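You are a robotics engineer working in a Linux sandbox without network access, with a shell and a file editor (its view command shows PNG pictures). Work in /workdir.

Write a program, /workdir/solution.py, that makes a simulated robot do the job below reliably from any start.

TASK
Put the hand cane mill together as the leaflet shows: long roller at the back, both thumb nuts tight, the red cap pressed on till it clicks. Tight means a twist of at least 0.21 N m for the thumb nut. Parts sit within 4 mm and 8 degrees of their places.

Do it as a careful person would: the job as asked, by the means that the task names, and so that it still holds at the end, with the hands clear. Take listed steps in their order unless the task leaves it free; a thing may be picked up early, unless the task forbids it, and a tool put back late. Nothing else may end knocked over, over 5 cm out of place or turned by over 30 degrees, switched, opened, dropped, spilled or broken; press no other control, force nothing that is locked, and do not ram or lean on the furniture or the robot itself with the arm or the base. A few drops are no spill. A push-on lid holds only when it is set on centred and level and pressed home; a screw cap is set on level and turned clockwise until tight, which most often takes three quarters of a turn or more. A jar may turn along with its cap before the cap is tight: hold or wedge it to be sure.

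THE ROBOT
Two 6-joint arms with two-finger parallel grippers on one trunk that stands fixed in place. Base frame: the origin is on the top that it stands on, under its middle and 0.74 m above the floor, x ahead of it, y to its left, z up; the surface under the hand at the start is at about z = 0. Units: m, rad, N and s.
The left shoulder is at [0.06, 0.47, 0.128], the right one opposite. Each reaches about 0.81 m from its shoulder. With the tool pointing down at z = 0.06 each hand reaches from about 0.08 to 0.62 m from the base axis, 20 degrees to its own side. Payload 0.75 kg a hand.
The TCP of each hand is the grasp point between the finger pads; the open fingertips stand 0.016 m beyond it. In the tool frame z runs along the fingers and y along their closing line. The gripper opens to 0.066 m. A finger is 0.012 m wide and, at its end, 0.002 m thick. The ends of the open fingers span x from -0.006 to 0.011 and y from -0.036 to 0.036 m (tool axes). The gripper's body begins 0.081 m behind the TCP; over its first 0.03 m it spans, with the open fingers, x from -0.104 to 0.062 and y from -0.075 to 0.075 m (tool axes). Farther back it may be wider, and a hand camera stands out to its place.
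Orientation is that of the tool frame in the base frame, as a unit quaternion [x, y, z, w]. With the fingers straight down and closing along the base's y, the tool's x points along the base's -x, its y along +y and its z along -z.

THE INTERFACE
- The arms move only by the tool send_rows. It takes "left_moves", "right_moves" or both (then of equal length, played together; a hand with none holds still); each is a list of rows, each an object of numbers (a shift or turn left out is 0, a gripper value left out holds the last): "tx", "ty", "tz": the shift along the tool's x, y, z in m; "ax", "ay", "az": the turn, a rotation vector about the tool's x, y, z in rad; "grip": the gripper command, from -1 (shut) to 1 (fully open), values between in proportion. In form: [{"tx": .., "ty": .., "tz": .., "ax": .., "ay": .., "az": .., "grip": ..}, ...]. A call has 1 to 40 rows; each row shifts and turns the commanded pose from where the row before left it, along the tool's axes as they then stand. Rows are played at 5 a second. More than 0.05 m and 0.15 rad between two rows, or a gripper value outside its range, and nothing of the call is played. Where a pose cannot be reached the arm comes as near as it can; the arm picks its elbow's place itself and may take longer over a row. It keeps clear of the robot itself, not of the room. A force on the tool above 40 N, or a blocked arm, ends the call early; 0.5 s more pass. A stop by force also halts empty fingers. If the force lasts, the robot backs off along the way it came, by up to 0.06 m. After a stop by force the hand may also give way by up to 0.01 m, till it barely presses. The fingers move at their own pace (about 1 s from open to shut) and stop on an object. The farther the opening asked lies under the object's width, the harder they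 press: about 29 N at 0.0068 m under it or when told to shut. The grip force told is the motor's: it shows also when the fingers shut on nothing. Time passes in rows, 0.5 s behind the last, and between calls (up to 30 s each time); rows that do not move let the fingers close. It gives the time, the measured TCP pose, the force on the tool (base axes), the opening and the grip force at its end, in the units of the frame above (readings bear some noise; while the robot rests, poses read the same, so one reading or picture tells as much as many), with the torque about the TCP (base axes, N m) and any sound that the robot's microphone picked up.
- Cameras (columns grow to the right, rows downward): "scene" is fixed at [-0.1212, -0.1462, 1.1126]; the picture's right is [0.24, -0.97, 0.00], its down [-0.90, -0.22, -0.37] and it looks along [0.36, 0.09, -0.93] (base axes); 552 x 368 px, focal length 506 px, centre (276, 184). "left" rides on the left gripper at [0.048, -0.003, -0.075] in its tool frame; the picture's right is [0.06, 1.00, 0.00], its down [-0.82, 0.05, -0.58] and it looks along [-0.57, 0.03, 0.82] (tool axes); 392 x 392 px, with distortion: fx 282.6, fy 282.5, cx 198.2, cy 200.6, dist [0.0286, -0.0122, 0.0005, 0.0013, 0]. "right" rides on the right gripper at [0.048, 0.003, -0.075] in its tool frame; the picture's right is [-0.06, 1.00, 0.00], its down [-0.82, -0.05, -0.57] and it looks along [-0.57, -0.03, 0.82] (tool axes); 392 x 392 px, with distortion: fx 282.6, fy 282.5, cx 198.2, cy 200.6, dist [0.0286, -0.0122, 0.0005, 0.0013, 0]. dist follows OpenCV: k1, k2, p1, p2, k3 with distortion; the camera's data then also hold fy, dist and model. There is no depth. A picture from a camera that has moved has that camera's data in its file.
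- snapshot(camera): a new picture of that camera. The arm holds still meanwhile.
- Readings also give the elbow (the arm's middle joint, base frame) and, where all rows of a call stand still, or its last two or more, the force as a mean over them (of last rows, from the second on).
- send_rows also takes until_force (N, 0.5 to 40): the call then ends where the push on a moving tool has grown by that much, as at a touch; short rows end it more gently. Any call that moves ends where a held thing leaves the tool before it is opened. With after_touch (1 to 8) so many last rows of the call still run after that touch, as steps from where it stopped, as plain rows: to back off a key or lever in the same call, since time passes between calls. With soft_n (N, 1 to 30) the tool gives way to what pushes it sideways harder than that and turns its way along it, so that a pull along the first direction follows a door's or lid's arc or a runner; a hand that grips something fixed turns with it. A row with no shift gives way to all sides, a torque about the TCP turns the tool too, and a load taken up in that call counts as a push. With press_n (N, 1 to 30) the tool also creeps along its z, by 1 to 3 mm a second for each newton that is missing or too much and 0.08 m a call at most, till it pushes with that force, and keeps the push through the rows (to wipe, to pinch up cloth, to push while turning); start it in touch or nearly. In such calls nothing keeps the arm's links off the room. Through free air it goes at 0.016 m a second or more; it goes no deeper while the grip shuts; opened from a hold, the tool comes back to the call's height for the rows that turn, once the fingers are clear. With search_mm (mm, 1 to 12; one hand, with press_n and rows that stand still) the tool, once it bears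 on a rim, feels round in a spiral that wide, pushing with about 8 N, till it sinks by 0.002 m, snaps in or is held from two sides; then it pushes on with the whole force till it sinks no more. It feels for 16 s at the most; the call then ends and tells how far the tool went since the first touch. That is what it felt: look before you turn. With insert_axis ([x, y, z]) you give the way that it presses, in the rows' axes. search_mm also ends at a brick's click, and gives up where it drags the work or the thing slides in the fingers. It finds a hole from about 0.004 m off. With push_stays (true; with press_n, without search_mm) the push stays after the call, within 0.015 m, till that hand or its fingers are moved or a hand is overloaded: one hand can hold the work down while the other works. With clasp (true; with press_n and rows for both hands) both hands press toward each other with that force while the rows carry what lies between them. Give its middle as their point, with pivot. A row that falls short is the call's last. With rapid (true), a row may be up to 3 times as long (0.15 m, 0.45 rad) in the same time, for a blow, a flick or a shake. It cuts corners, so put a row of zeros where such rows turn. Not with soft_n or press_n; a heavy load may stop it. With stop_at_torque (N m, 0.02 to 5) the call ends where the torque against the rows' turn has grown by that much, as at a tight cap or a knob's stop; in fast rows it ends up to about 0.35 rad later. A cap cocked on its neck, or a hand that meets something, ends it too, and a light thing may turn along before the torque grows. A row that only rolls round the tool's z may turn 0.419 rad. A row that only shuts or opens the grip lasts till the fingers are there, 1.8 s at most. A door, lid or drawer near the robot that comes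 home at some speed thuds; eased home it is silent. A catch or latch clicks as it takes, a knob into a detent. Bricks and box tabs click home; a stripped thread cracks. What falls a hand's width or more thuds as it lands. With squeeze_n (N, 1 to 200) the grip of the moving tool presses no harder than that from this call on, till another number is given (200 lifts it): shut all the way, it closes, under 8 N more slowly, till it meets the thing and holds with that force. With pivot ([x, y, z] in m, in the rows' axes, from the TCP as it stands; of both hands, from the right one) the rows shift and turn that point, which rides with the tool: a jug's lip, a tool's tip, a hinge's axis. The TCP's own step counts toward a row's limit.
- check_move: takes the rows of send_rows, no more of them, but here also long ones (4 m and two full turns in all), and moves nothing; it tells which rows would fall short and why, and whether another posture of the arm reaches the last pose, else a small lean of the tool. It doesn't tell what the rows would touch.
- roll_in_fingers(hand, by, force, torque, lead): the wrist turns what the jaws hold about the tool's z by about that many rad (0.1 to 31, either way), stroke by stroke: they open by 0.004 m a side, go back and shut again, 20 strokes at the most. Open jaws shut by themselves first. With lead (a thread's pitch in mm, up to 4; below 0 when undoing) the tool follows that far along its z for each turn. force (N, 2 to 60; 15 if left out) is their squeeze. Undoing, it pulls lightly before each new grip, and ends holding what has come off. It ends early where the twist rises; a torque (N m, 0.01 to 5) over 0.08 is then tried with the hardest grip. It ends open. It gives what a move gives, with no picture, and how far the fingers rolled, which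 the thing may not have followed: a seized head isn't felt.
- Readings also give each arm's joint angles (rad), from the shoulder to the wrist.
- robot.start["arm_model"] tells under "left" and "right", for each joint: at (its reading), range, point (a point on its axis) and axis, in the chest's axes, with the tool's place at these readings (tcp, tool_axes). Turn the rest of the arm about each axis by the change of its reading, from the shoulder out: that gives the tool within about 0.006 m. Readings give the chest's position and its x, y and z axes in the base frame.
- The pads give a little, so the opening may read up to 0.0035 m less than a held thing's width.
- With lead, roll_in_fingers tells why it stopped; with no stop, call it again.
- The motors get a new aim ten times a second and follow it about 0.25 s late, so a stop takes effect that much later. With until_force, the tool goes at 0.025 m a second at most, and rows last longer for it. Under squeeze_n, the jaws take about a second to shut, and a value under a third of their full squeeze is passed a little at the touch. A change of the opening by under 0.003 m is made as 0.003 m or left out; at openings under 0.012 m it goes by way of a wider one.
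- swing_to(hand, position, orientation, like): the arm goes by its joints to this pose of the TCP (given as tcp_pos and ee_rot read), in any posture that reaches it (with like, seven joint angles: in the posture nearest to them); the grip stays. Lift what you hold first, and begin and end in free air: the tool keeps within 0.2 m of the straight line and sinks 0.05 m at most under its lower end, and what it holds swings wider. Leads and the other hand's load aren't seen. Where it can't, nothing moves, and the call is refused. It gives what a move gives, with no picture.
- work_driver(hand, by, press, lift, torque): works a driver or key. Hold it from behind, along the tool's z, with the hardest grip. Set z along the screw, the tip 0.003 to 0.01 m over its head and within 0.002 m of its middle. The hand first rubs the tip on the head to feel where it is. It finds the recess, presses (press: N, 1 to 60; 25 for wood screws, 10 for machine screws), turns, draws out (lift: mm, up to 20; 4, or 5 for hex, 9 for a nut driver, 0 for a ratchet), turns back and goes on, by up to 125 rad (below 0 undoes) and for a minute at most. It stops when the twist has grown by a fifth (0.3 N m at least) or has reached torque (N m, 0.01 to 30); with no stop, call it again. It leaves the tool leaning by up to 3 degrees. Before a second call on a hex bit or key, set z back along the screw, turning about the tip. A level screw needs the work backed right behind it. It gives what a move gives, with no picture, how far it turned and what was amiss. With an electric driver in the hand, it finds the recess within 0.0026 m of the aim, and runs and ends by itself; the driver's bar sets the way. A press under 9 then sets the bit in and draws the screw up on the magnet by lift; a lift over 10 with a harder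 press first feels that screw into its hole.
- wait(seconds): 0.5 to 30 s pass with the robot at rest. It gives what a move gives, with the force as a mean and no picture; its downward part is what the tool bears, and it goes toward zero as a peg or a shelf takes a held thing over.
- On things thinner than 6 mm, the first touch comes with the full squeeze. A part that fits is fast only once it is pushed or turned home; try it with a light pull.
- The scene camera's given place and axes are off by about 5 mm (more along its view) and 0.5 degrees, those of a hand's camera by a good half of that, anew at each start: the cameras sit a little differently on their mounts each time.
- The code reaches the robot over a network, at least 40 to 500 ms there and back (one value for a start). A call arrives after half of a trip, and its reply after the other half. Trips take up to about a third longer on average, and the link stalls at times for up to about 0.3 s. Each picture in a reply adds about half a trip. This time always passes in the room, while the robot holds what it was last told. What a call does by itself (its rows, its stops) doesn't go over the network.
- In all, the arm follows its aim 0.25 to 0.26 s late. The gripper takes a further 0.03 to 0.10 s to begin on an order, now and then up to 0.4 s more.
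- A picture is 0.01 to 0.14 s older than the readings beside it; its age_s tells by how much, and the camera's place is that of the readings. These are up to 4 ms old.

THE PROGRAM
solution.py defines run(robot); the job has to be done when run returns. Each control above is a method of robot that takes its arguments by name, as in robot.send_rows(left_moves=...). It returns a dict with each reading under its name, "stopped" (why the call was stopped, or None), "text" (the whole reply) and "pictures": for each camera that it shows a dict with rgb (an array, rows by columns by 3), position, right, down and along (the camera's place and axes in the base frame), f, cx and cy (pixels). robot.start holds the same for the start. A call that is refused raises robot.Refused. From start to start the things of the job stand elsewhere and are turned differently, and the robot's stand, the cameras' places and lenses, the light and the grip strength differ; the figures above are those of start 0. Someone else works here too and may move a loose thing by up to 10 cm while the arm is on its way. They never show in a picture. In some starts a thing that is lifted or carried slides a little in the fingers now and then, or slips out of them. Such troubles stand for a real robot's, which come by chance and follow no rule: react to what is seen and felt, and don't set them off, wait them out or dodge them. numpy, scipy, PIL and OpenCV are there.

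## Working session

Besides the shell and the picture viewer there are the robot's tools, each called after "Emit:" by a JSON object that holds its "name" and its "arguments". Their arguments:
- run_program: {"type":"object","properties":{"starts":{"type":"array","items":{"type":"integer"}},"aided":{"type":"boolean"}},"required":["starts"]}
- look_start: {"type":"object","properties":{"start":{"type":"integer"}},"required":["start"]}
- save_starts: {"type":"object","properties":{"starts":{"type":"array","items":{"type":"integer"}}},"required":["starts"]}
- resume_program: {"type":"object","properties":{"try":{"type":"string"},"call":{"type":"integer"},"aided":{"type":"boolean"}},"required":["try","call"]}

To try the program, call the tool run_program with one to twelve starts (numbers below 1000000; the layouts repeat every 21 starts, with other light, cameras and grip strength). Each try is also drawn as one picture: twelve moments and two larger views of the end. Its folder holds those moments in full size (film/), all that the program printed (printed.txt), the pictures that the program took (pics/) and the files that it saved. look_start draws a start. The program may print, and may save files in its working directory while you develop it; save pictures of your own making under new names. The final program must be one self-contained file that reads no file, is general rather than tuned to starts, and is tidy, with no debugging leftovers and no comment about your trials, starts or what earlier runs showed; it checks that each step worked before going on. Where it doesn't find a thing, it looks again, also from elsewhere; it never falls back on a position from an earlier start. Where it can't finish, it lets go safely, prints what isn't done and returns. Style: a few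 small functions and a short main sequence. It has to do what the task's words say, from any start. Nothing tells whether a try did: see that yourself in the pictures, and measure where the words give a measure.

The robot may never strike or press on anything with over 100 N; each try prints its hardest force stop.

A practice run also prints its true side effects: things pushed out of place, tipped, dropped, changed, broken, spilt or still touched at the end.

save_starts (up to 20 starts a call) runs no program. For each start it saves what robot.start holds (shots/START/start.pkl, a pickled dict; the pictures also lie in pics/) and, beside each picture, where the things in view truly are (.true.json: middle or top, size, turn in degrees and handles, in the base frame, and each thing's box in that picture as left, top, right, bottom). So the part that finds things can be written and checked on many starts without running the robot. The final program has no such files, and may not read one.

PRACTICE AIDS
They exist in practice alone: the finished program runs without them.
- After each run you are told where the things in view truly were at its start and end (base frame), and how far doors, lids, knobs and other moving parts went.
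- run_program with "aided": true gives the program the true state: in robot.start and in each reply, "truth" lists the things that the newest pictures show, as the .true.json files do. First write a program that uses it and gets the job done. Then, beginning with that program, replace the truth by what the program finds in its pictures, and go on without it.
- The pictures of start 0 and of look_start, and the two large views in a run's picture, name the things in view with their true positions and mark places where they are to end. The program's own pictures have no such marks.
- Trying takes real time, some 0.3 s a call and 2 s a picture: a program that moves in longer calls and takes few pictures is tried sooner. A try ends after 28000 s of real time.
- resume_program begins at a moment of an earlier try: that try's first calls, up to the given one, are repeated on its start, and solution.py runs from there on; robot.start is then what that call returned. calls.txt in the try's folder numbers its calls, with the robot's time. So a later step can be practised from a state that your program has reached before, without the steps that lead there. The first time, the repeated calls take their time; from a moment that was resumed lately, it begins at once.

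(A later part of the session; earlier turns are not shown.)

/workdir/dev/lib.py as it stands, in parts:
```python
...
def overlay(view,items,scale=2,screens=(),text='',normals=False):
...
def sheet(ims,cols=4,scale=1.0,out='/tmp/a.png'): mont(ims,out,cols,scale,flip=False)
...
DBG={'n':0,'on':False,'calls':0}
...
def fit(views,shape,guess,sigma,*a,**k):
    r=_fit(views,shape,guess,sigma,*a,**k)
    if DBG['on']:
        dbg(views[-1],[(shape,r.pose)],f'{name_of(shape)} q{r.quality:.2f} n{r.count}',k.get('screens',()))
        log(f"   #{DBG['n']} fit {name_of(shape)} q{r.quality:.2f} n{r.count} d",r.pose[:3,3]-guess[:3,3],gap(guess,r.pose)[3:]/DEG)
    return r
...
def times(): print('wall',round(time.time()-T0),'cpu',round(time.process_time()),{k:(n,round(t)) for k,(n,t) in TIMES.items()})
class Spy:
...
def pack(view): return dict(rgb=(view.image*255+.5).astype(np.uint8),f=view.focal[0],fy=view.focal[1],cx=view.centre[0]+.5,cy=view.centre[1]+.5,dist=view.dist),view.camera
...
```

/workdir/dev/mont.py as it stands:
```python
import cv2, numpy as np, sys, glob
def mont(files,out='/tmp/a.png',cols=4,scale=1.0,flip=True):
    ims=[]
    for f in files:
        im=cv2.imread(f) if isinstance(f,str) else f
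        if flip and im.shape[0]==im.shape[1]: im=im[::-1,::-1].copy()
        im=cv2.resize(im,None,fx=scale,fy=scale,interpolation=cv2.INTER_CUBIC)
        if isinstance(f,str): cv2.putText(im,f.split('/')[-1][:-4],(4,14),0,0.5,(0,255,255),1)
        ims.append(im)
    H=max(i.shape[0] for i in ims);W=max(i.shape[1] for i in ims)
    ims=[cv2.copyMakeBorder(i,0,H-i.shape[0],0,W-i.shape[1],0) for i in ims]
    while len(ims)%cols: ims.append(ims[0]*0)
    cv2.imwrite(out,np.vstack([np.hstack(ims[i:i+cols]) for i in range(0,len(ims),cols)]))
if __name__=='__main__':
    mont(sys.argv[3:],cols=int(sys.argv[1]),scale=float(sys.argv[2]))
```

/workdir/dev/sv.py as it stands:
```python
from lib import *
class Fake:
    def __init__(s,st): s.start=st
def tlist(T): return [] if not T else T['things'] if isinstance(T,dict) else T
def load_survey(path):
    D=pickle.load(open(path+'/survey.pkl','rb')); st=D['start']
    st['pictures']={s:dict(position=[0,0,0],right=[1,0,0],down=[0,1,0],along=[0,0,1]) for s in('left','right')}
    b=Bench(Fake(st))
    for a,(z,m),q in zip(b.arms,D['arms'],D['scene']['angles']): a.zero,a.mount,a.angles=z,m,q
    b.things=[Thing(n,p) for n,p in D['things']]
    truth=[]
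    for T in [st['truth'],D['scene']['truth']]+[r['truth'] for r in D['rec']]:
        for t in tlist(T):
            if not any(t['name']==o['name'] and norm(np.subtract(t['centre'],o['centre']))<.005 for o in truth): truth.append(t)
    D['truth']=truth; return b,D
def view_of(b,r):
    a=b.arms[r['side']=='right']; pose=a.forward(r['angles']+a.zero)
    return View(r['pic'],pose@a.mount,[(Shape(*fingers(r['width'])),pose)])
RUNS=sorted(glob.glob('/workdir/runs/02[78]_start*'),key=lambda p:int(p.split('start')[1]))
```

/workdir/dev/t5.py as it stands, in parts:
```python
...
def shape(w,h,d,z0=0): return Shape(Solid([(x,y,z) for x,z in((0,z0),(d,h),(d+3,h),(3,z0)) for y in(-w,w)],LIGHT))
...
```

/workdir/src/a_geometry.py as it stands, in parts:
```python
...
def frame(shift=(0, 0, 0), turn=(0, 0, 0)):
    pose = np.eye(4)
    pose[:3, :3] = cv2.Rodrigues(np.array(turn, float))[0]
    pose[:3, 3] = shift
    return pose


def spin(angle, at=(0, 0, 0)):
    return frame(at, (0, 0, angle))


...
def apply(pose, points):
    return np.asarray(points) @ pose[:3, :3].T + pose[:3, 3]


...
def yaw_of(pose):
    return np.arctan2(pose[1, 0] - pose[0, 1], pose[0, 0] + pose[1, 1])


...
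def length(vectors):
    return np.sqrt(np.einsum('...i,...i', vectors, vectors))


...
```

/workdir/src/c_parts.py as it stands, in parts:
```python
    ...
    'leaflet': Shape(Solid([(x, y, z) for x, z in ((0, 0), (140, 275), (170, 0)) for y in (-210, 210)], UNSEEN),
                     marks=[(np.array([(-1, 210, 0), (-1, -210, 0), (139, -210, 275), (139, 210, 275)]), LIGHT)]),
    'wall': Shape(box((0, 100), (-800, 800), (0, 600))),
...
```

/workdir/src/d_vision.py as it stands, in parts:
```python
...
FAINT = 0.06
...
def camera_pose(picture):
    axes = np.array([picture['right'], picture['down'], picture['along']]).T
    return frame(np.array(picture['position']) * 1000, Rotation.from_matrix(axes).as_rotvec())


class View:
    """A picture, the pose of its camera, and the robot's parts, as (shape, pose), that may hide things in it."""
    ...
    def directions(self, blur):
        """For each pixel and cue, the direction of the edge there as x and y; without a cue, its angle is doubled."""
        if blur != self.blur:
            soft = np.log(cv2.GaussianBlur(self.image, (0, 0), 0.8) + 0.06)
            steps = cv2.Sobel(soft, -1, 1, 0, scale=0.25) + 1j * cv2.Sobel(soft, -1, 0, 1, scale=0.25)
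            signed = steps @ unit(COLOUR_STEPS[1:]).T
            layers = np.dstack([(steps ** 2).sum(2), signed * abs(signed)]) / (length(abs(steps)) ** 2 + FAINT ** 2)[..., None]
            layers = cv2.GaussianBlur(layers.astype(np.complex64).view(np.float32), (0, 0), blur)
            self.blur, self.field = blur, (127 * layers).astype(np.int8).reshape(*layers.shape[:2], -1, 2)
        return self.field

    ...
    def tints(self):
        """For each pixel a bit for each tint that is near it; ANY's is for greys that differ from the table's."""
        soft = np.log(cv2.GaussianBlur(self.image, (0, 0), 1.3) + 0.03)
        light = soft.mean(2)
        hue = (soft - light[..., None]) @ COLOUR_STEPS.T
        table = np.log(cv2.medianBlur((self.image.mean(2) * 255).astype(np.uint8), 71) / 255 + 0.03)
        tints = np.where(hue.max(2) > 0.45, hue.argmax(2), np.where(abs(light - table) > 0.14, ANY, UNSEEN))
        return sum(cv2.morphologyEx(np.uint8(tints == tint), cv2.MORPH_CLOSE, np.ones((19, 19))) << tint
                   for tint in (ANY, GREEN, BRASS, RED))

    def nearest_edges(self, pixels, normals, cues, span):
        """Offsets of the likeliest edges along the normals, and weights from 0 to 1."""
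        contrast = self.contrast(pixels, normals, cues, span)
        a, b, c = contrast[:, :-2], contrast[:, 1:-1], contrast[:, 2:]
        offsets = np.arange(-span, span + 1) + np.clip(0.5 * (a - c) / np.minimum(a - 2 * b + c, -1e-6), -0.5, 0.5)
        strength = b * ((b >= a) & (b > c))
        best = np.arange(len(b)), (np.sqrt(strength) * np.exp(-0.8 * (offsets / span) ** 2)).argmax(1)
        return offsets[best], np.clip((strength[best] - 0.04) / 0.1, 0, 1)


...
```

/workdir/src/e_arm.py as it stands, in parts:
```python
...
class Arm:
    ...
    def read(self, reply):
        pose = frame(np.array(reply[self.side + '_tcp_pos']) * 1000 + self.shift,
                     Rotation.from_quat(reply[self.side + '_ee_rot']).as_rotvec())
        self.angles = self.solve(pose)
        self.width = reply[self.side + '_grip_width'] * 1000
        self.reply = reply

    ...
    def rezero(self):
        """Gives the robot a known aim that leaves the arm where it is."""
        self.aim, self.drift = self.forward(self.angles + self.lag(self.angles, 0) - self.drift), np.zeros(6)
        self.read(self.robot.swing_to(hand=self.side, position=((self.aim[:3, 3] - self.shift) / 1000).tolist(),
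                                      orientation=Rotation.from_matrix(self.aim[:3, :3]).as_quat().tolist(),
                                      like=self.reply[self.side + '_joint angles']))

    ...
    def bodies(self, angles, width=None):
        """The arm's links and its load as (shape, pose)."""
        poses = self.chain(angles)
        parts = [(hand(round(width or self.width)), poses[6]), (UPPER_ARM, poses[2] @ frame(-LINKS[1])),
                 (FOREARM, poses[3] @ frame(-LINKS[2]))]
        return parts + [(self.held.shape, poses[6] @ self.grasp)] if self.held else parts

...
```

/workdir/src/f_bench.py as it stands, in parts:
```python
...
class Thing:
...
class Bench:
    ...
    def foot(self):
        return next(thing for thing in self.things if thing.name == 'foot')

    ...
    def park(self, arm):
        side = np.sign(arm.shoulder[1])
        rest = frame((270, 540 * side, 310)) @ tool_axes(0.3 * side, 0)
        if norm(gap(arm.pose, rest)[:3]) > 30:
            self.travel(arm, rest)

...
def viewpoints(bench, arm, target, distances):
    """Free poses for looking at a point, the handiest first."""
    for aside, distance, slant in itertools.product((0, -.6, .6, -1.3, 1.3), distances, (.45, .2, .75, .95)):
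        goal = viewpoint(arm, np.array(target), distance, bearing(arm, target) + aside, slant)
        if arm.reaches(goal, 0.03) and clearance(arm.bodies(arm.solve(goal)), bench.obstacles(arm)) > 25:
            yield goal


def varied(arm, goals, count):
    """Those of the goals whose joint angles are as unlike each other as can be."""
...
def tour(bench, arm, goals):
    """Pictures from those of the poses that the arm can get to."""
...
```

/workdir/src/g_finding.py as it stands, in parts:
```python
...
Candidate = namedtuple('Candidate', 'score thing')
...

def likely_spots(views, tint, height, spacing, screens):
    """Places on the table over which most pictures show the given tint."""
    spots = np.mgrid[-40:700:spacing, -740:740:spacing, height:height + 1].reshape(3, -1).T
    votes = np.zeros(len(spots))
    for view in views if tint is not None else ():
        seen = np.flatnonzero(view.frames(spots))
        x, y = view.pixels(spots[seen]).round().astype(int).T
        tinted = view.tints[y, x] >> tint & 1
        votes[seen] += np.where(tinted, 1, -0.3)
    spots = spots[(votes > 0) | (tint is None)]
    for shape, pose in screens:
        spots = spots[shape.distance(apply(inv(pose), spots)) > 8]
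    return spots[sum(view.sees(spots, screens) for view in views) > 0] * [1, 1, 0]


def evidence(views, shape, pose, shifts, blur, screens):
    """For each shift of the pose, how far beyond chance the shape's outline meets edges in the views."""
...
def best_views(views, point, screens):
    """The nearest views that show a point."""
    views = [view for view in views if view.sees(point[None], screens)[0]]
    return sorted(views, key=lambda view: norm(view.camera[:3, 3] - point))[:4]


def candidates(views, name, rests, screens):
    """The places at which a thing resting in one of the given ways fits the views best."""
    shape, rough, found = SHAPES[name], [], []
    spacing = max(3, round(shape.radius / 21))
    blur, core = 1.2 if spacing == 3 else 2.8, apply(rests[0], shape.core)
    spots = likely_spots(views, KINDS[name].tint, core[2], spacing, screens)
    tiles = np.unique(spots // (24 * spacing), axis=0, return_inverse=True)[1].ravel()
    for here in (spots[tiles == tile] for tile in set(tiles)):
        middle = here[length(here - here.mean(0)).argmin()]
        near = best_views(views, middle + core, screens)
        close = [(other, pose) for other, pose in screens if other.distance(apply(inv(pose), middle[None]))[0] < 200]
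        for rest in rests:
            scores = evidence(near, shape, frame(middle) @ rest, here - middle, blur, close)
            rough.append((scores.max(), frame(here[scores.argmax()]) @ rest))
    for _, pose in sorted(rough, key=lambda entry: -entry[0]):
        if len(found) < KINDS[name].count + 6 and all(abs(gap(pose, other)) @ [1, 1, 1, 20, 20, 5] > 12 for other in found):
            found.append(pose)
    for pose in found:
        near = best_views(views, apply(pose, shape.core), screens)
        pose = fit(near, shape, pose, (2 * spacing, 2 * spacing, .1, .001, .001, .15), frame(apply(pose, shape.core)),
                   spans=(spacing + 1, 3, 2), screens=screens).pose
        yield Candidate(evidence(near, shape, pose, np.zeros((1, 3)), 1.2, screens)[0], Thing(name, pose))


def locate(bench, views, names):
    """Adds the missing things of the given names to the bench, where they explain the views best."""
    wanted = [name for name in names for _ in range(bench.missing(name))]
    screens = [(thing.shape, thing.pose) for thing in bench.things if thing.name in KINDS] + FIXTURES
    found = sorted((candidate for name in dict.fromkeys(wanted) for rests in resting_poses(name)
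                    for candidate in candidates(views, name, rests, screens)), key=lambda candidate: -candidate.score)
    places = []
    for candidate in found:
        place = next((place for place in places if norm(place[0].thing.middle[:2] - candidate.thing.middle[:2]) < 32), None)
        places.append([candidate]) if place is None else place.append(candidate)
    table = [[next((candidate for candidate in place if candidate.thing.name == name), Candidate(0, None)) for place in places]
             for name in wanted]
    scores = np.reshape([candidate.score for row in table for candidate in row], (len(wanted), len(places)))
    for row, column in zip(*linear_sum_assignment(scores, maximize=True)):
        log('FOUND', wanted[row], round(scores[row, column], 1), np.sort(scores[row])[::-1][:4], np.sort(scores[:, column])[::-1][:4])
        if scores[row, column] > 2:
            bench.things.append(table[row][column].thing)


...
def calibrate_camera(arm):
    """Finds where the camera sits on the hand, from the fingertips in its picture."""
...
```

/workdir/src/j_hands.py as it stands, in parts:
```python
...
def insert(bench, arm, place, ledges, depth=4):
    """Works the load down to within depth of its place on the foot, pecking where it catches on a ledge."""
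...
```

View /tmp/a.png

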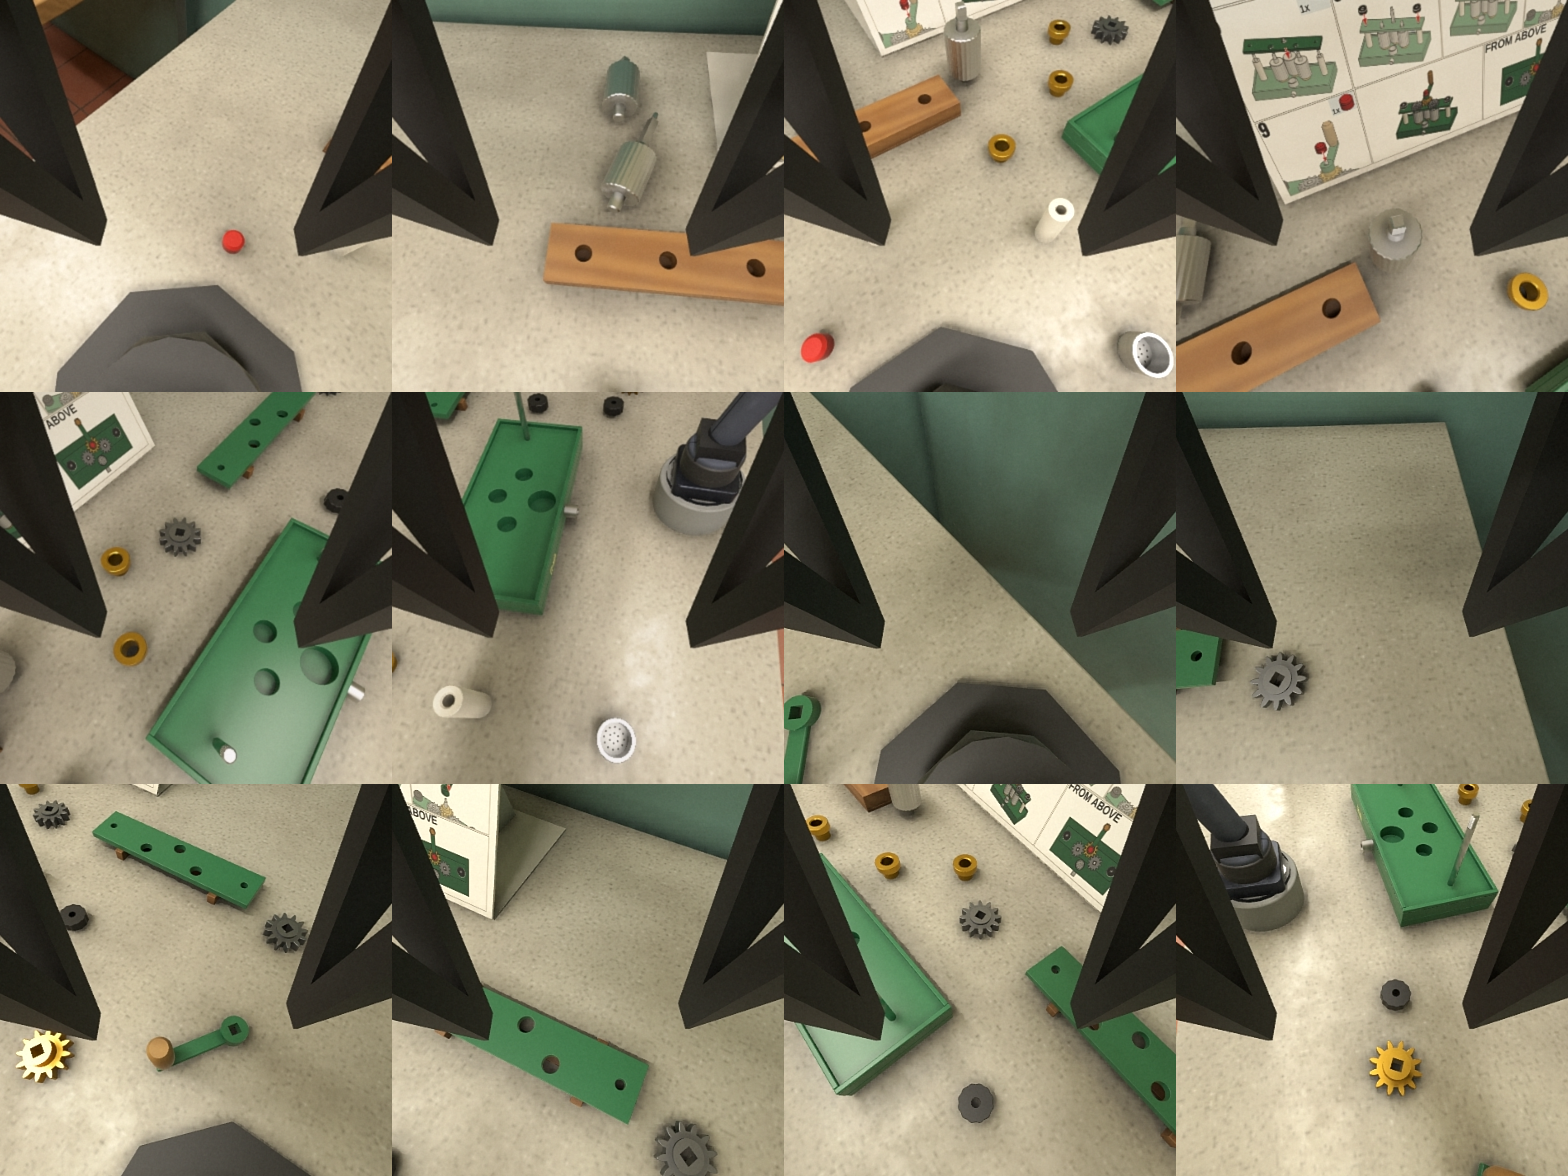

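View /tmp/b.png

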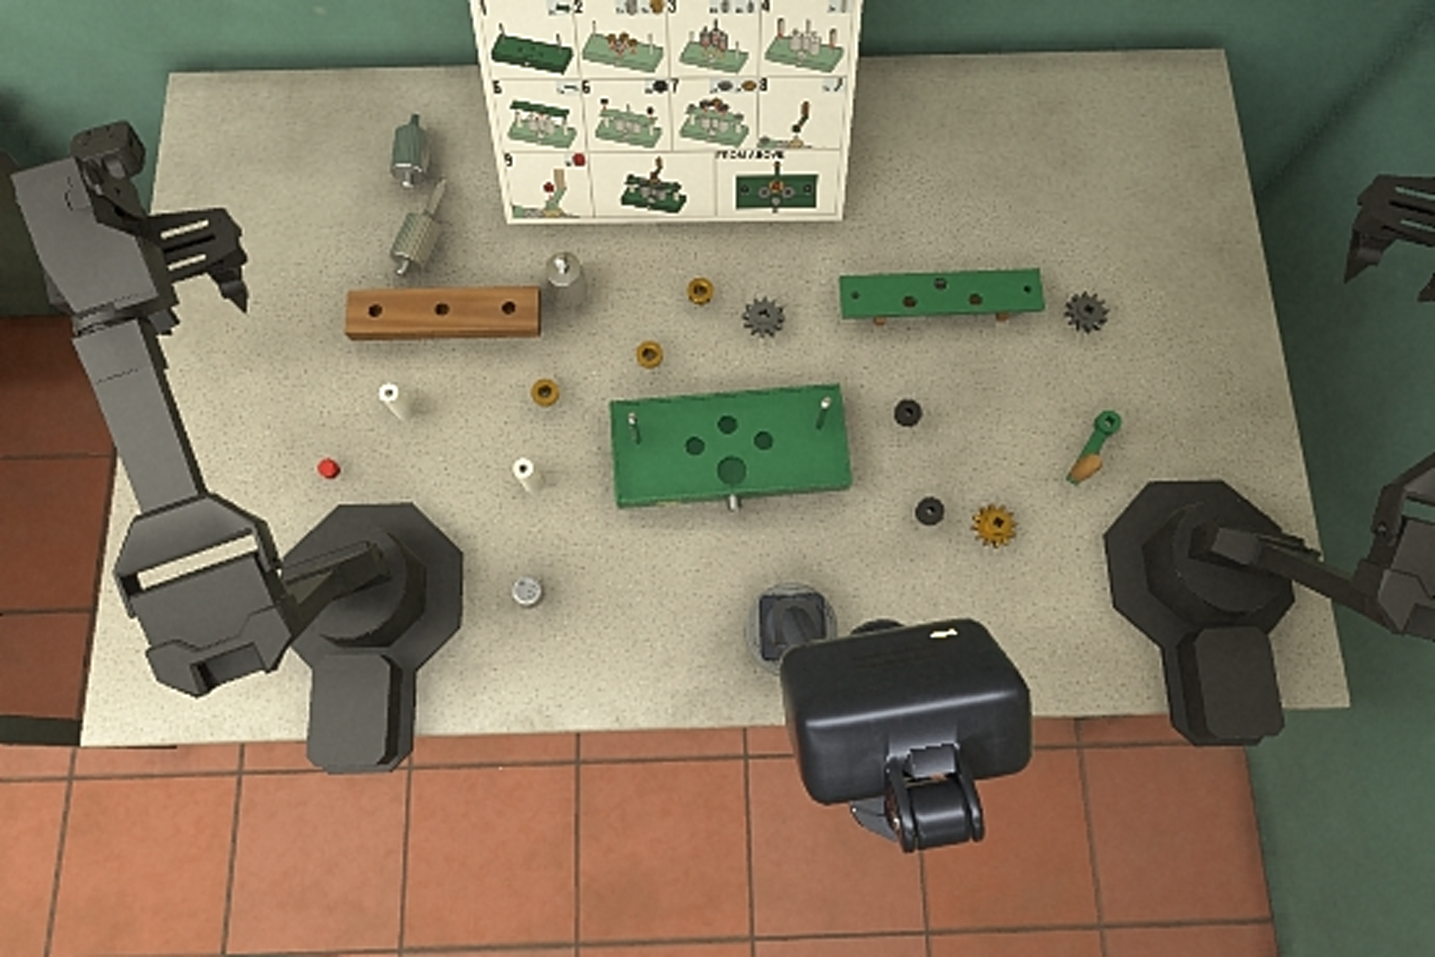

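```bash
cd /workdir/dev && cat > t16.py <<'E'
from sv import *
import lib
def log(*a):
    if a[0]=='FOUND': OUT.append(a[1:])
lib.log=log
for p in RUNS:
    b,D=load_survey(p); OUT=[]; t0=time.time(); old={t.name:t.pose for t in b.things}
    b.things=[]; scene=[View(*D['scene']['pic'],[x for a in b.arms for x in a.bodies(a.joints)])]
    locate(b,scene,['leaflet','foot'])
    print(p[-8:],round(time.time()-t0,1),[(n,s,r) for n,s,r,c in OUT],[gap(old[t.name],t.pose)[[0,1,5]]/[1,1,DEG] for t in b.things])
E
OMP_NUM_THREADS=1 python3 t16.py 2>&1 | sed 's/np.float64//g;s/array//g'
```

```text
7_start0 1.9 [('leaflet', (5.5), ([5.53, 2.2 , 1.62, 1.24])), ('foot', (3.5), ([3.47, 1.36, 1.15, 1.1 ]))] [([0.83, 0.11, 0.12]), ([ 4.73, -7.34, -1.43])]
7_start1 1.8 [('leaflet', (2.5), ([2.51, 2.45, 2.2 , 0.69])), ('foot', (3.1), ([3.07, 1.47, 1.3 , 1.02]))] [([-204.59,  -28.51,   -2.45]), ([-0.23, -9.37, -0.08])]
7_start3 1.7 [('leaflet', (5.9), ([5.87, 2.8 , 1.45, 1.34])), ('foot', (2.4), ([2.35, 1.4 , 0.85, 0.  ]))] [([ 1.6,  0.6, -0.1]), ([7.32, 9.92, 0.02])]
7_start5 1.6 [('leaflet', (5.5), ([5.52, 1.23, 0.5 , 0.  ])), ('foot', (2.6), ([2.65, 0.84, 0.66, 0.  ]))] [([-1.26,  1.41,  0.29]), ([  6.91, -11.32,   0.58])]
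7_start7 1.7 [('leaflet', (5.4), ([5.37, 2.36, 2.18, 1.95])), ('foot', (3.1), ([3.13, 1.52, 1.31, 1.26]))] [([ 4.66, -2.42,  0.47]), ([-2.17, 17.49,  0.07])]
7_start8 2.1 [('leaflet', (6.3), ([6.27, 2.29, 2.22, 0.  ])), ('foot', (3.3), ([3.32, 1.14, 1.06, 0.68]))] [([-3.2 ,  0.52,  0.1 ]), ([-2.96, 11.01, -0.29])]
_start10 1.9 [('leaflet', (4.1), ([4.05, 2.28, 1.48, 1.21])), ('foot', (2.7), ([2.67, 1.24, 1.15, 0.34]))] [([ 6.93,  0.59, -2.57]), ([-11.71,  -3.77,   0.9 ])]
_start13 1.7 [('leaflet', (6.9), ([6.87, 3.03, 0.  , 0.  ])), ('foot', (1.9), ([1.88, 1.59, 1.56, 0.  ]))] [([ 1.52, -0.01,  0.05])]
_start17 1.8 [('leaflet', (6.3), ([6.27, 2.57, 2.34, 1.85])), ('foot', (2.8), ([2.78, 1.42, 1.27, 1.  ]))] [([ 1.09,  0.19, -0.11]), ([0.82, 1.33, 0.02])]
_start18 1.7 [('leaflet', (6.1), ([6.05, 3.36, 2.97, 1.87])), ('foot', (2.5), ([2.49, 1.34, 1.24, 0.  ]))] [([ 3.58,  0.05, -0.15]), ([14.78,  8.71, -0.87])]
_start19 1.9 [('leaflet', (6.6), ([6.6 , 2.23, 1.93, 1.48])), ('foot', (2.7), ([2.67, 1.33, 1.06, 0.21]))] [([-3.65,  0.85,  0.22]), ([-6.08, 10.9 ,  0.77])]
_start20 1.8 [('leaflet', (6.3), ([6.34, 3.08, 2.48, 2.25])), ('foot', (1.9), ([1.87, 1.31, 1.27, 0.  ]))] [([ 4.14, -0.06, -0.04])]
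```

```bash
cd /workdir/dev && cat > t16.py <<'E'
from sv import *
import lib
def log(*a):
    if a[0]=='FOUND': OUT.append(a[1:])
lib.log=log
ims=[]
for p in [RUNS[i] for i in (1,6,7,11)]:
    b,D=load_survey(p); OUT=[]; t0=time.time(); old=[(t.shape,t.pose) for t in b.things]
    b.things=[]; scene=[View(*D['scene']['pic'],[x for a in b.arms for x in a.bodies(a.joints)])]
    locate(b,scene,['leaflet','foot'])
    ims.append(overlay(scene[0],old+[(t.shape,t.pose) for t in b.things],2))
sheet(ims,2,0.75)
E
OMP_NUM_THREADS=1 python3 t16.py 2>&1 | sed 's/np.float64//g;s/array//g'
```

```text
(no output)
```

View /tmp/a.png

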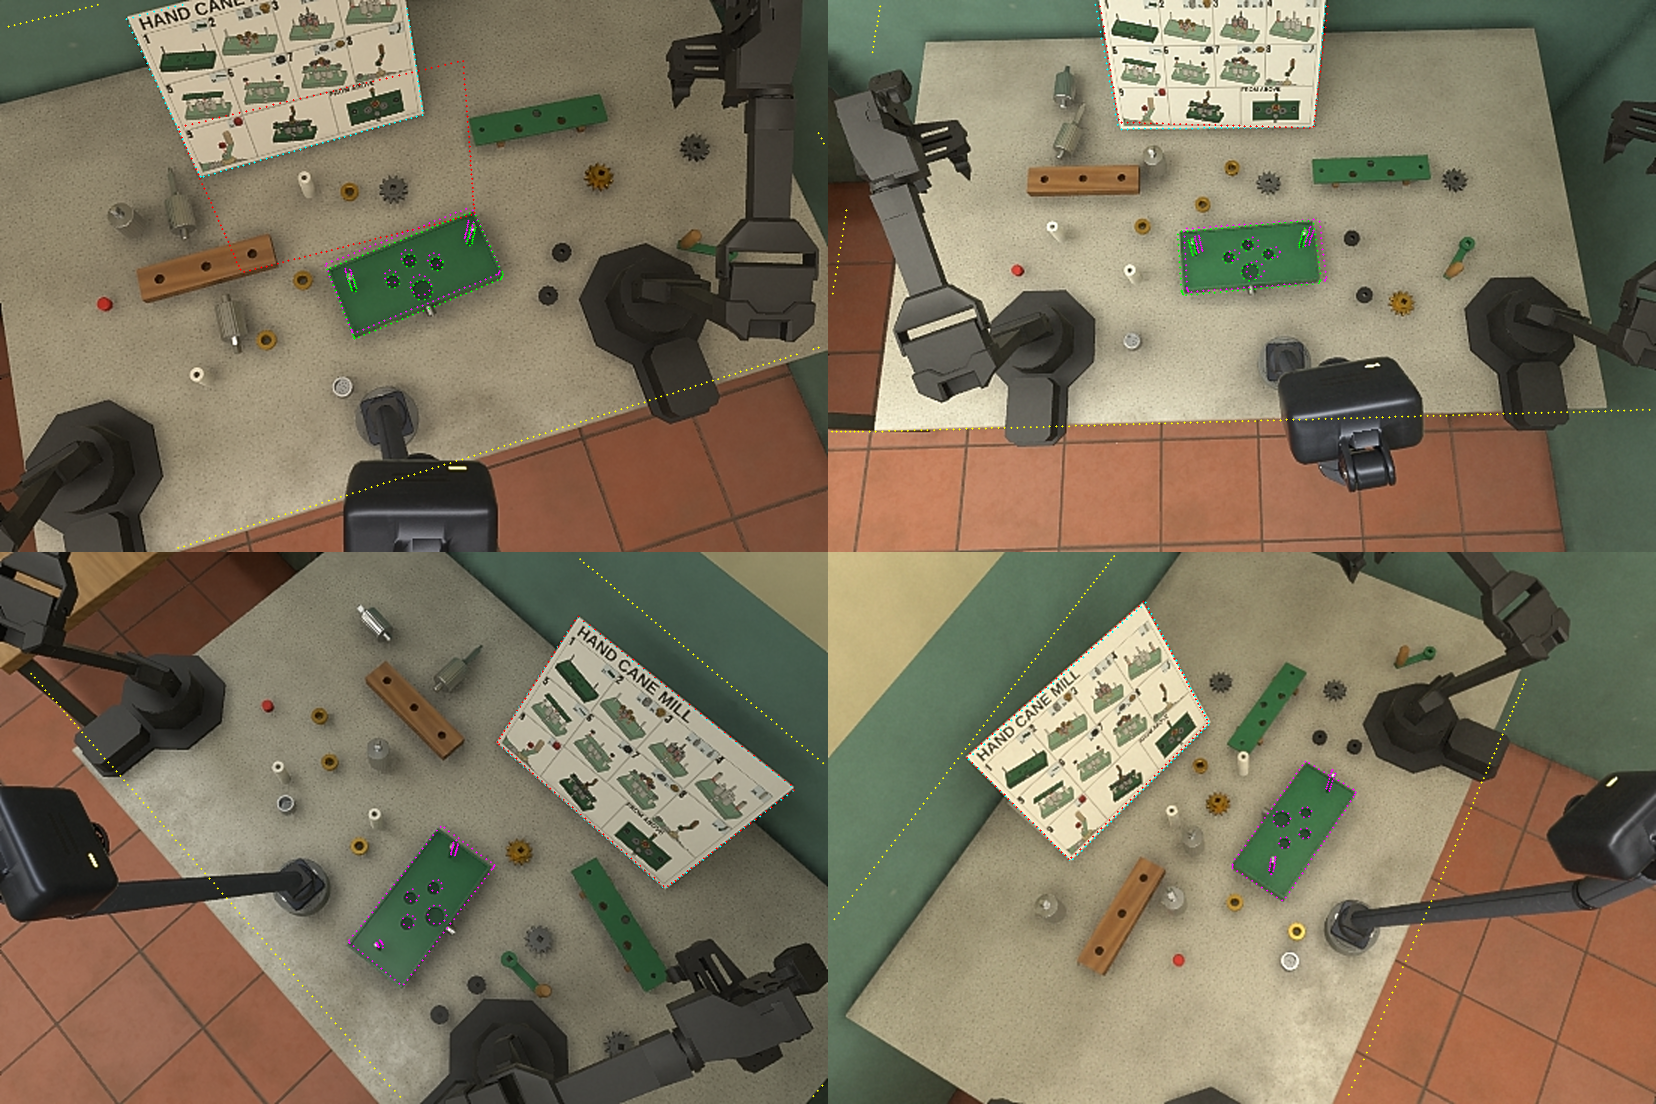

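```bash
cd /workdir && python3 - <<'E'
import re
p='src/g_finding.py'; s=open(p).read()
old=s[s.index("    for pose in found:\n        near = best_views"):s.index("def locate(")]
new='''    for rest in found:
        near, middle = best_views(views, apply(rest, shape.core), screens), frame(apply(rest, shape.core))
        pose = fit(near, shape, rest, (2 * spacing, 2 * spacing, spacing / 3, .008, .008, .15), middle,
                   spans=(4, 3, 2) if spacing == 3 else (8, 5, 3, 2), screens=screens).pose
        yield Candidate(evidence(near, shape, pose, np.zeros((1, 3)), 1.2, screens)[0], Thing(name, levelled(shape, pose, rest)))


'''
s=s.replace(old,new)
s=s.replace('''def likely_spots(''','''def levelled(shape, pose, rest):
    """A pose with the place and the turn of the first one, and the height and the lean of the second."""
    was, now = apply(rest, shape.core), apply(pose, shape.core)
    return spin(yaw_of(pose @ inv(rest)), (*now[:2], was[2])) @ frame(-was) @ rest


def likely_spots(''')
s=s.replace("if scores[row, column] > 2:","if scores[row, column] > 1.3:")
s+='''

# ---------------------------------------------------------------- looking over the table

SURVEY = [(220, 640), (300, 540), (460, 460), (400, 380), (440, 280), (300, 300), (360, 160), (300, 0), (140, 220), (100, 140)]


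def overview(bench):
    for arm in bench.arms:
        bench.park(arm)
    picture = bench.robot.snapshot(camera='scene')['pictures']['scene']
    return View(picture, camera_pose(picture), [body for arm in bench.arms for body in arm.bodies(arm.joints)])


def survey_goals(bench, arm, offset):
    """Poses from which the hand's camera covers its side of the table."""
    targets = [np.r_[spot + offset, 0] * [1, np.sign(arm.shoulder[1]), 1] for spot in SURVEY]
    return [goal for target in targets for goal in itertools.islice(viewpoints(bench, arm, target, (330, 380)), 1)]
'''
open(p,'w').write(s)
E
cd dev; cat > t16.py <<'E'
from sv import *
import lib
def log(*a):
    if a[0]=='FOUND': OUT.append(a[1:])
lib.log=log
for p in RUNS:
    b,D=load_survey(p); OUT=[]; t0=time.time(); old={t.name:t.pose for t in b.things}
    b.things=[]; scene=[View(*D['scene']['pic'],[x for a in b.arms for x in a.bodies(a.joints)])]
    locate(b,scene,['leaflet','foot'])
    print(p[-8:],round(time.time()-t0,1),[(n,r) for n,s,r,c in OUT],[gap(old[t.name],t.pose)[[0,1,5]]/[1,1,DEG] for t in b.things])
E
OMP_NUM_THREADS=1 python3 t16.py 2>&1 | sed 's/np.float64//g;s/array//g'
```

```text
7_start0 1.7 [('leaflet', ([5.58, 2.21, 1.55, 1.11])), ('foot', ([3.46, 1.49, 1.2 , 1.06]))] [([0.35, 0.37, 0.02]), ([ 4.76, -7.17, -1.41])]
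7_start1 1.6 [('leaflet', ([2.66, 2.45, 2.39, 0.  ])), ('foot', ([3.1 , 1.4 , 1.32, 0.96]))] [([-202.79,  -29.68,   -1.96]), ([-0.23, -9.4 , -0.08])]
7_start3 1.4 [('leaflet', ([6.03, 2.86, 1.52, 1.16])), ('foot', ([2.29, 1.4 , 0.9 , 0.  ]))] [([0.58, 0.52, 0.05]), ([ 7.62, 10.17, -0.01])]
7_start5 1.5 [('leaflet', ([5.6 , 1.18, 0.76, 0.  ])), ('foot', ([2.56, 0.83, 0.6 , 0.  ]))] [([0.09, 0.4 , 0.01]), ([  7.47, -10.98,   0.53])]
7_start7 1.7 [('leaflet', ([6.43, 2.35, 2.24, 1.96])), ('foot', ([3.06, 1.48, 1.28, 1.28]))] [([0.24, 0.08, 0.02]), ([-1.97, 17.16,  0.02])]
7_start8 2.0 [('leaflet', ([6.6 , 2.38, 2.18, 0.  ])), ('foot', ([3.36, 1.14, 1.08, 0.69]))] [([-0.03, -0.18, -0.  ]), ([-2.61, 12.11, -0.46])]
_start10 1.8 [('leaflet', ([4.13, 2.31, 1.54, 1.27])), ('foot', ([2.72, 1.24, 0.83, 0.33]))] [([ 7.71,  1.19, -2.67]), ([-11.63,  -3.27,   0.9 ])]
_start13 1.8 [('leaflet', ([7.02, 2.94, 2.61, 0.  ])), ('foot', ([1.89, 1.57, 1.49, 0.  ]))] [([1.39, 0.09, 0.01]), ([ -30.68,   36.61, -112.06])]
_start17 1.6 [('leaflet', ([6.41, 2.96, 2.33, 1.82])), ('foot', ([2.83, 1.44, 1.3 , 1.06]))] [([0.72, 0.04, 0.02]), ([ 0.29,  0.49, -0.01])]
_start18 1.7 [('leaflet', ([6.31, 3.23, 2.94, 1.83])), ('foot', ([2.55, 1.3 , 1.17, 0.  ]))] [([ 1.22, -0.29, -0.04]), ([14.8 ,  8.43, -0.78])]
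_start19 1.8 [('leaflet', ([6.85, 2.24, 1.9 , 1.52])), ('foot', ([2.62, 1.21, 1.06, 0.71]))] [([0.18, 0.91, 0.08]), ([-5.75, 10.6 ,  0.88])]
_start20 1.8 [('leaflet', ([6.73, 3.04, 2.48, 2.19])), ('foot', ([1.84, 1.3 , 1.24, 0.  ]))] [([1.22, 0.14, 0.03]), ([-32.28, -35.9 ,  96.22])]
```

```bash
cd /workdir && python3 - <<'E'
p='src/c_parts.py'; s=open(p).read()
s=s.replace("(139, 210, 275)]), LIGHT)]),","(139, 210, 275)]), ANY)]),")
open(p,'w').write(s)
p='src/d_vision.py'; s=open(p).read()
old=s[s.index("        hue = (soft - light"):s.index("    def nearest_edges")]
new='''        hue = (soft - light[..., None]) @ COLOUR_STEPS.T
        table = np.log(cv2.medianBlur((self.image.mean(2) * 255).astype(np.uint8), 71) / 255 + 0.03)
        masks = {GREEN: hue[..., GREEN] > 0.25, BRASS: hue[..., BRASS] > 0.45, RED: hue[..., RED] > 0.6,
                 ANY: (abs(light - table) > 0.14) & (hue.max(2) < 0.45)}
        return sum(cv2.morphologyEx(np.uint8(mask), cv2.MORPH_CLOSE, np.ones((19, 19))) << tint for tint, mask in masks.items())

'''
s=s.replace(old,new)
open(p,'w').write(s)
E
cd dev; OMP_NUM_THREADS=1 python3 t16.py 2>&1 | sed 's/np.float64//g;s/array//g'
```

```text
7_start0 1.9 [('leaflet', ([6.07, 3.3 , 0.  , 0.  ])), ('foot', ([3.46, 1.8 , 1.25, 1.08]))] [([0.27, 0.39, 0.02]), ([ 4.76, -7.17, -1.41])]
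7_start1 1.8 [('leaflet', ([6.04, 2.99, 0.  , 0.  ])), ('foot', ([3.1 , 1.4 , 1.32, 1.15]))] [([ 0.82, -0.51, -0.12]), ([-0.23, -9.4 , -0.08])]
7_start3 2.1 [('leaflet', ([6.32, 0.  , 0.  , 0.  ])), ('foot', ([2.29, 1.4 , 0.99, 0.  ]))] [([0.58, 0.55, 0.03]), ([ 7.62, 10.17, -0.01])]
7_start5 1.8 [('leaflet', ([5.92, 0.  , 0.  ])), ('foot', ([2.56, 0.83, 0.  ]))] [([ 0.15,  0.28, -0.01]), ([  7.47, -10.98,   0.53])]
7_start7 1.7 [('leaflet', ([7., 0., 0., 0.])), ('foot', ([3.06, 1.48, 1.28, 1.09]))] [([0.28, 0.08, 0.01]), ([-1.97, 17.16,  0.02])]
7_start8 1.8 [('leaflet', ([6.91, 4.4 , 0.  , 0.  ])), ('foot', ([3.36, 1.68, 1.11, 0.69]))] [([-0.09, -0.12, -0.03]), ([-2.61, 12.11, -0.46])]
_start10 2.0 [('leaflet', ([4.91, 3.28, 2.59, 2.4 ])), ('foot', ([2.72, 1.53, 1.07, 0.92]))] [([ 1.76, -0.07, -0.18]), ([-11.63,  -3.27,   0.9 ])]
_start13 1.7 [('leaflet', ([7.55, 3.83, 3.2 , 0.  ])), ('foot', ([1.57, 1.5 , 1.38, 0.  ]))] [([ 1.41,  0.11, -0.  ]), ([-39.38, -27.84, 162.01])]
_start17 1.7 [('leaflet', ([7.06, 4.3 , 0.  , 0.  ])), ('foot', ([2.83, 1.51, 1.44, 1.3 ]))] [([0.72, 0.04, 0.02]), ([ 0.29,  0.49, -0.01])]
_start18 2.1 [('leaflet', ([6.56, 4.  , 0.  , 0.  ])), ('foot', ([2.55, 1.3 , 1.08, 1.05]))] [([ 1.19, -0.27, -0.07]), ([14.8 ,  8.43, -0.78])]
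_start19 2.2 [('leaflet', ([7.04, 3.03, 2.41, 0.  ])), ('foot', ([2.62, 1.21, 1.01, 0.86]))] [([0.18, 0.91, 0.08]), ([-5.75, 10.6 ,  0.88])]
_start20 1.8 [('leaflet', ([7.12, 3.09, 0.  , 0.  ])), ('foot', ([2.72, 1.12, 1.11, 0.  ]))] [([1.15, 0.17, 0.02]), ([ 0.78,  0.24, -0.01])]
```

```bash
cd /workdir/dev && cat > t17.py <<'E'
from sv import *
b,D=load_survey(RUNS[7]); old={t.name:t.pose for t in b.things}
v=View(*D['scene']['pic'],[x for a in b.arms for x in a.bodies(a.joints)]); sh=SHAPES['foot']
print(old['foot'][:3,3],sh.core,sh.radius)
sp=likely_spots([v],GREEN,sh.core[2],7,FIXTURES); print(len(sp),np.sort(norm(sp-old['foot'][:3,3],axis=1))[:5])
print(evidence([v],sh,old['foot'],np.zeros((1,3)),1.2,FIXTURES),evidence([v],sh,old['foot'],np.zeros((1,3)),2.8,FIXTURES))
m=np.dstack([(v.tints>>k&1)*255 for k in (ANY,GREEN,BRASS)]).astype(np.uint8)
sheet([overlay(v,[(sh,old['foot'])],2),cv2.resize(m,None,fx=2,fy=2)],2,0.7)
E
OMP_NUM_THREADS=1 python3 t17.py
```

```text
[ 139.06 -172.95    0.  ] [ 0.   0.  16.8] 159.22471541817873
1110 [2.94 4.06 7.55 7.63 8.05]
[1.78] [0.68]
```

View /tmp/a.png

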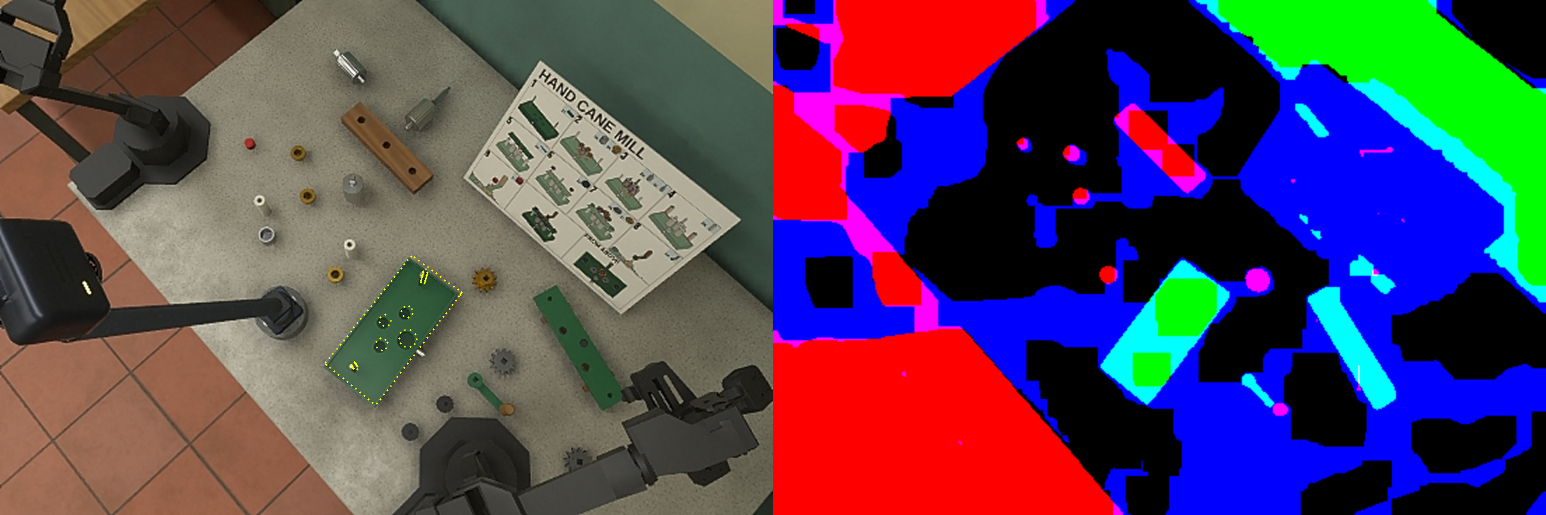

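```bash
cd /workdir && python3 - <<'E'
p='src/d_vision.py'; s=open(p).read()
old=s[s.index("            layers = np.dstack([(steps ** 2)"):s.index("            layers = cv2.GaussianBlur(layers")]
new='''            energy = length(abs(steps))[..., None] ** 2
            layers = np.dstack([(steps ** 2).sum(2, keepdims=True) / (energy + FAINT ** 2),
                                signed * abs(signed) / (0.93 * abs(signed) ** 2 + 0.07 * energy + FAINT ** 2)])
'''
s=s.replace(old,new)
open(p,'w').write(s)
E
cd dev; OMP_NUM_THREADS=1 python3 t16.py 2>&1 | sed 's/np.float64//g;s/array//g'
```

```text
7_start0 2.3 [('leaflet', ([6.07, 3.3 , 0.  , 0.  ])), ('foot', ([5.6 , 1.42, 1.32, 1.01]))] [([0.27, 0.39, 0.02]), ([ 4.71, -7.21, -1.38])]
7_start1 2.0 [('leaflet', ([6.04, 2.99, 0.  , 0.  ])), ('foot', ([4.95, 1.52, 1.45, 1.37]))] [([ 0.82, -0.51, -0.12]), ([-0.23, -9.4 , -0.08])]
7_start3 2.4 [('leaflet', ([6.32, 0.  , 0.  ])), ('foot', ([4.05, 1.51, 0.  ]))] [([0.58, 0.55, 0.03]), ([ 7.62, 10.17, -0.01])]
7_start5 2.0 [('leaflet', ([5.92, 0.  ])), ('foot', ([3.84, 0.  ]))] [([ 0.15,  0.28, -0.01]), ([  7.37, -11.06,   0.57])]
7_start7 1.8 [('leaflet', ([7., 0., 0., 0.])), ('foot', ([4.82, 1.6 , 1.47, 1.37]))] [([0.28, 0.08, 0.01]), ([-1.97, 17.16,  0.02])]
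7_start8 2.0 [('leaflet', ([6.91, 4.4 , 0.  , 0.  ])), ('foot', ([5.14, 1.23, 1.18, 1.14]))] [([-0.09, -0.12, -0.03]), ([-2.61, 12.11, -0.46])]
_start10 2.1 [('leaflet', ([4.91, 3.28, 2.59, 2.4 ])), ('foot', ([4.11, 1.12, 1.1 , 0.95]))] [([ 1.76, -0.07, -0.18]), ([-11.63,  -3.27,   0.9 ])]
_start13 1.7 [('leaflet', ([7.55, 3.83, 3.2 , 0.  ])), ('foot', ([4.46, 1.61, 1.51, 1.39]))] [([ 1.41,  0.11, -0.  ]), ([-6.09,  0.94,  0.86])]
_start17 1.7 [('leaflet', ([7.06, 4.3 , 0.  , 0.  ])), ('foot', ([4.77, 2.04, 0.  , 0.  ]))] [([0.72, 0.04, 0.02]), ([ 0.29,  0.49, -0.01])]
_start18 2.2 [('leaflet', ([6.56, 4.  , 0.  , 0.  ])), ('foot', ([3.99, 1.64, 1.33, 1.32]))] [([ 1.19, -0.27, -0.07]), ([14.8 ,  8.43, -0.78])]
_start19 2.1 [('leaflet', ([7.04, 3.03, 2.41, 0.  ])), ('foot', ([4.07, 1.28, 1.14, 0.  ]))] [([0.18, 0.91, 0.08]), ([-5.75, 10.6 ,  0.88])]
_start20 1.8 [('leaflet', ([7.12, 3.09, 0.  , 0.  ])), ('foot', ([4.58, 1.34, 0.  , 0.  ]))] [([1.15, 0.17, 0.02]), ([ 0.78,  0.24, -0.01])]
```

```bash
cd /workdir && cat > solution.py <<'E'
import sys; sys.path.insert(0,'/workdir/dev')
from lib import *
import lib
REC=[]
_look=Arm.look
def look(self):
    v=_look(self); REC.append(dict(side=self.side,angles=self.angles.copy(),width=self.width,pic=pack(v)[0],truth=DBG.get('truth'),tag=DBG.get('tag'))); return v
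Arm.look=look
def run(robot):
    robot=Spy(robot); DBG['on']=False; b=Bench(robot); b.things=[Thing('unexplored',frame())]
    for a in b.arms: calibrate_camera(a); a.rezero()
    v=overview(b); scene=dict(pic=pack(v),truth=DBG['truth'],angles=[a.angles for a in b.arms])
    locate(b,[v],['leaflet','foot'])
    try:
        for a in b.arms:
            DBG['tag']='cal'; n=len(tour(b,a,varied(a,viewpoints(b,a,b.foot.middle,(260,310,360,420)),6)))
            DBG['tag']='survey'; g=survey_goals(b,a,np.zeros(2)); print(n,len(g),len(tour(b,a,g)),end=' | ')
    finally:
        pickle.dump(dict(rec=REC,scene=scene,arms=[(a.zero,a.mount) for a in b.arms],things=[(t.name,t.pose) for t in b.things],start={k:v for k,v in robot.start.items() if k!='pictures'}),open('survey.pkl','wb')); times()
E
rm -rf runs/00* runs/01*; df -h /workdir | tail -1
```

```text
/dev/vda        252G  2.1G   80G   3% /
```

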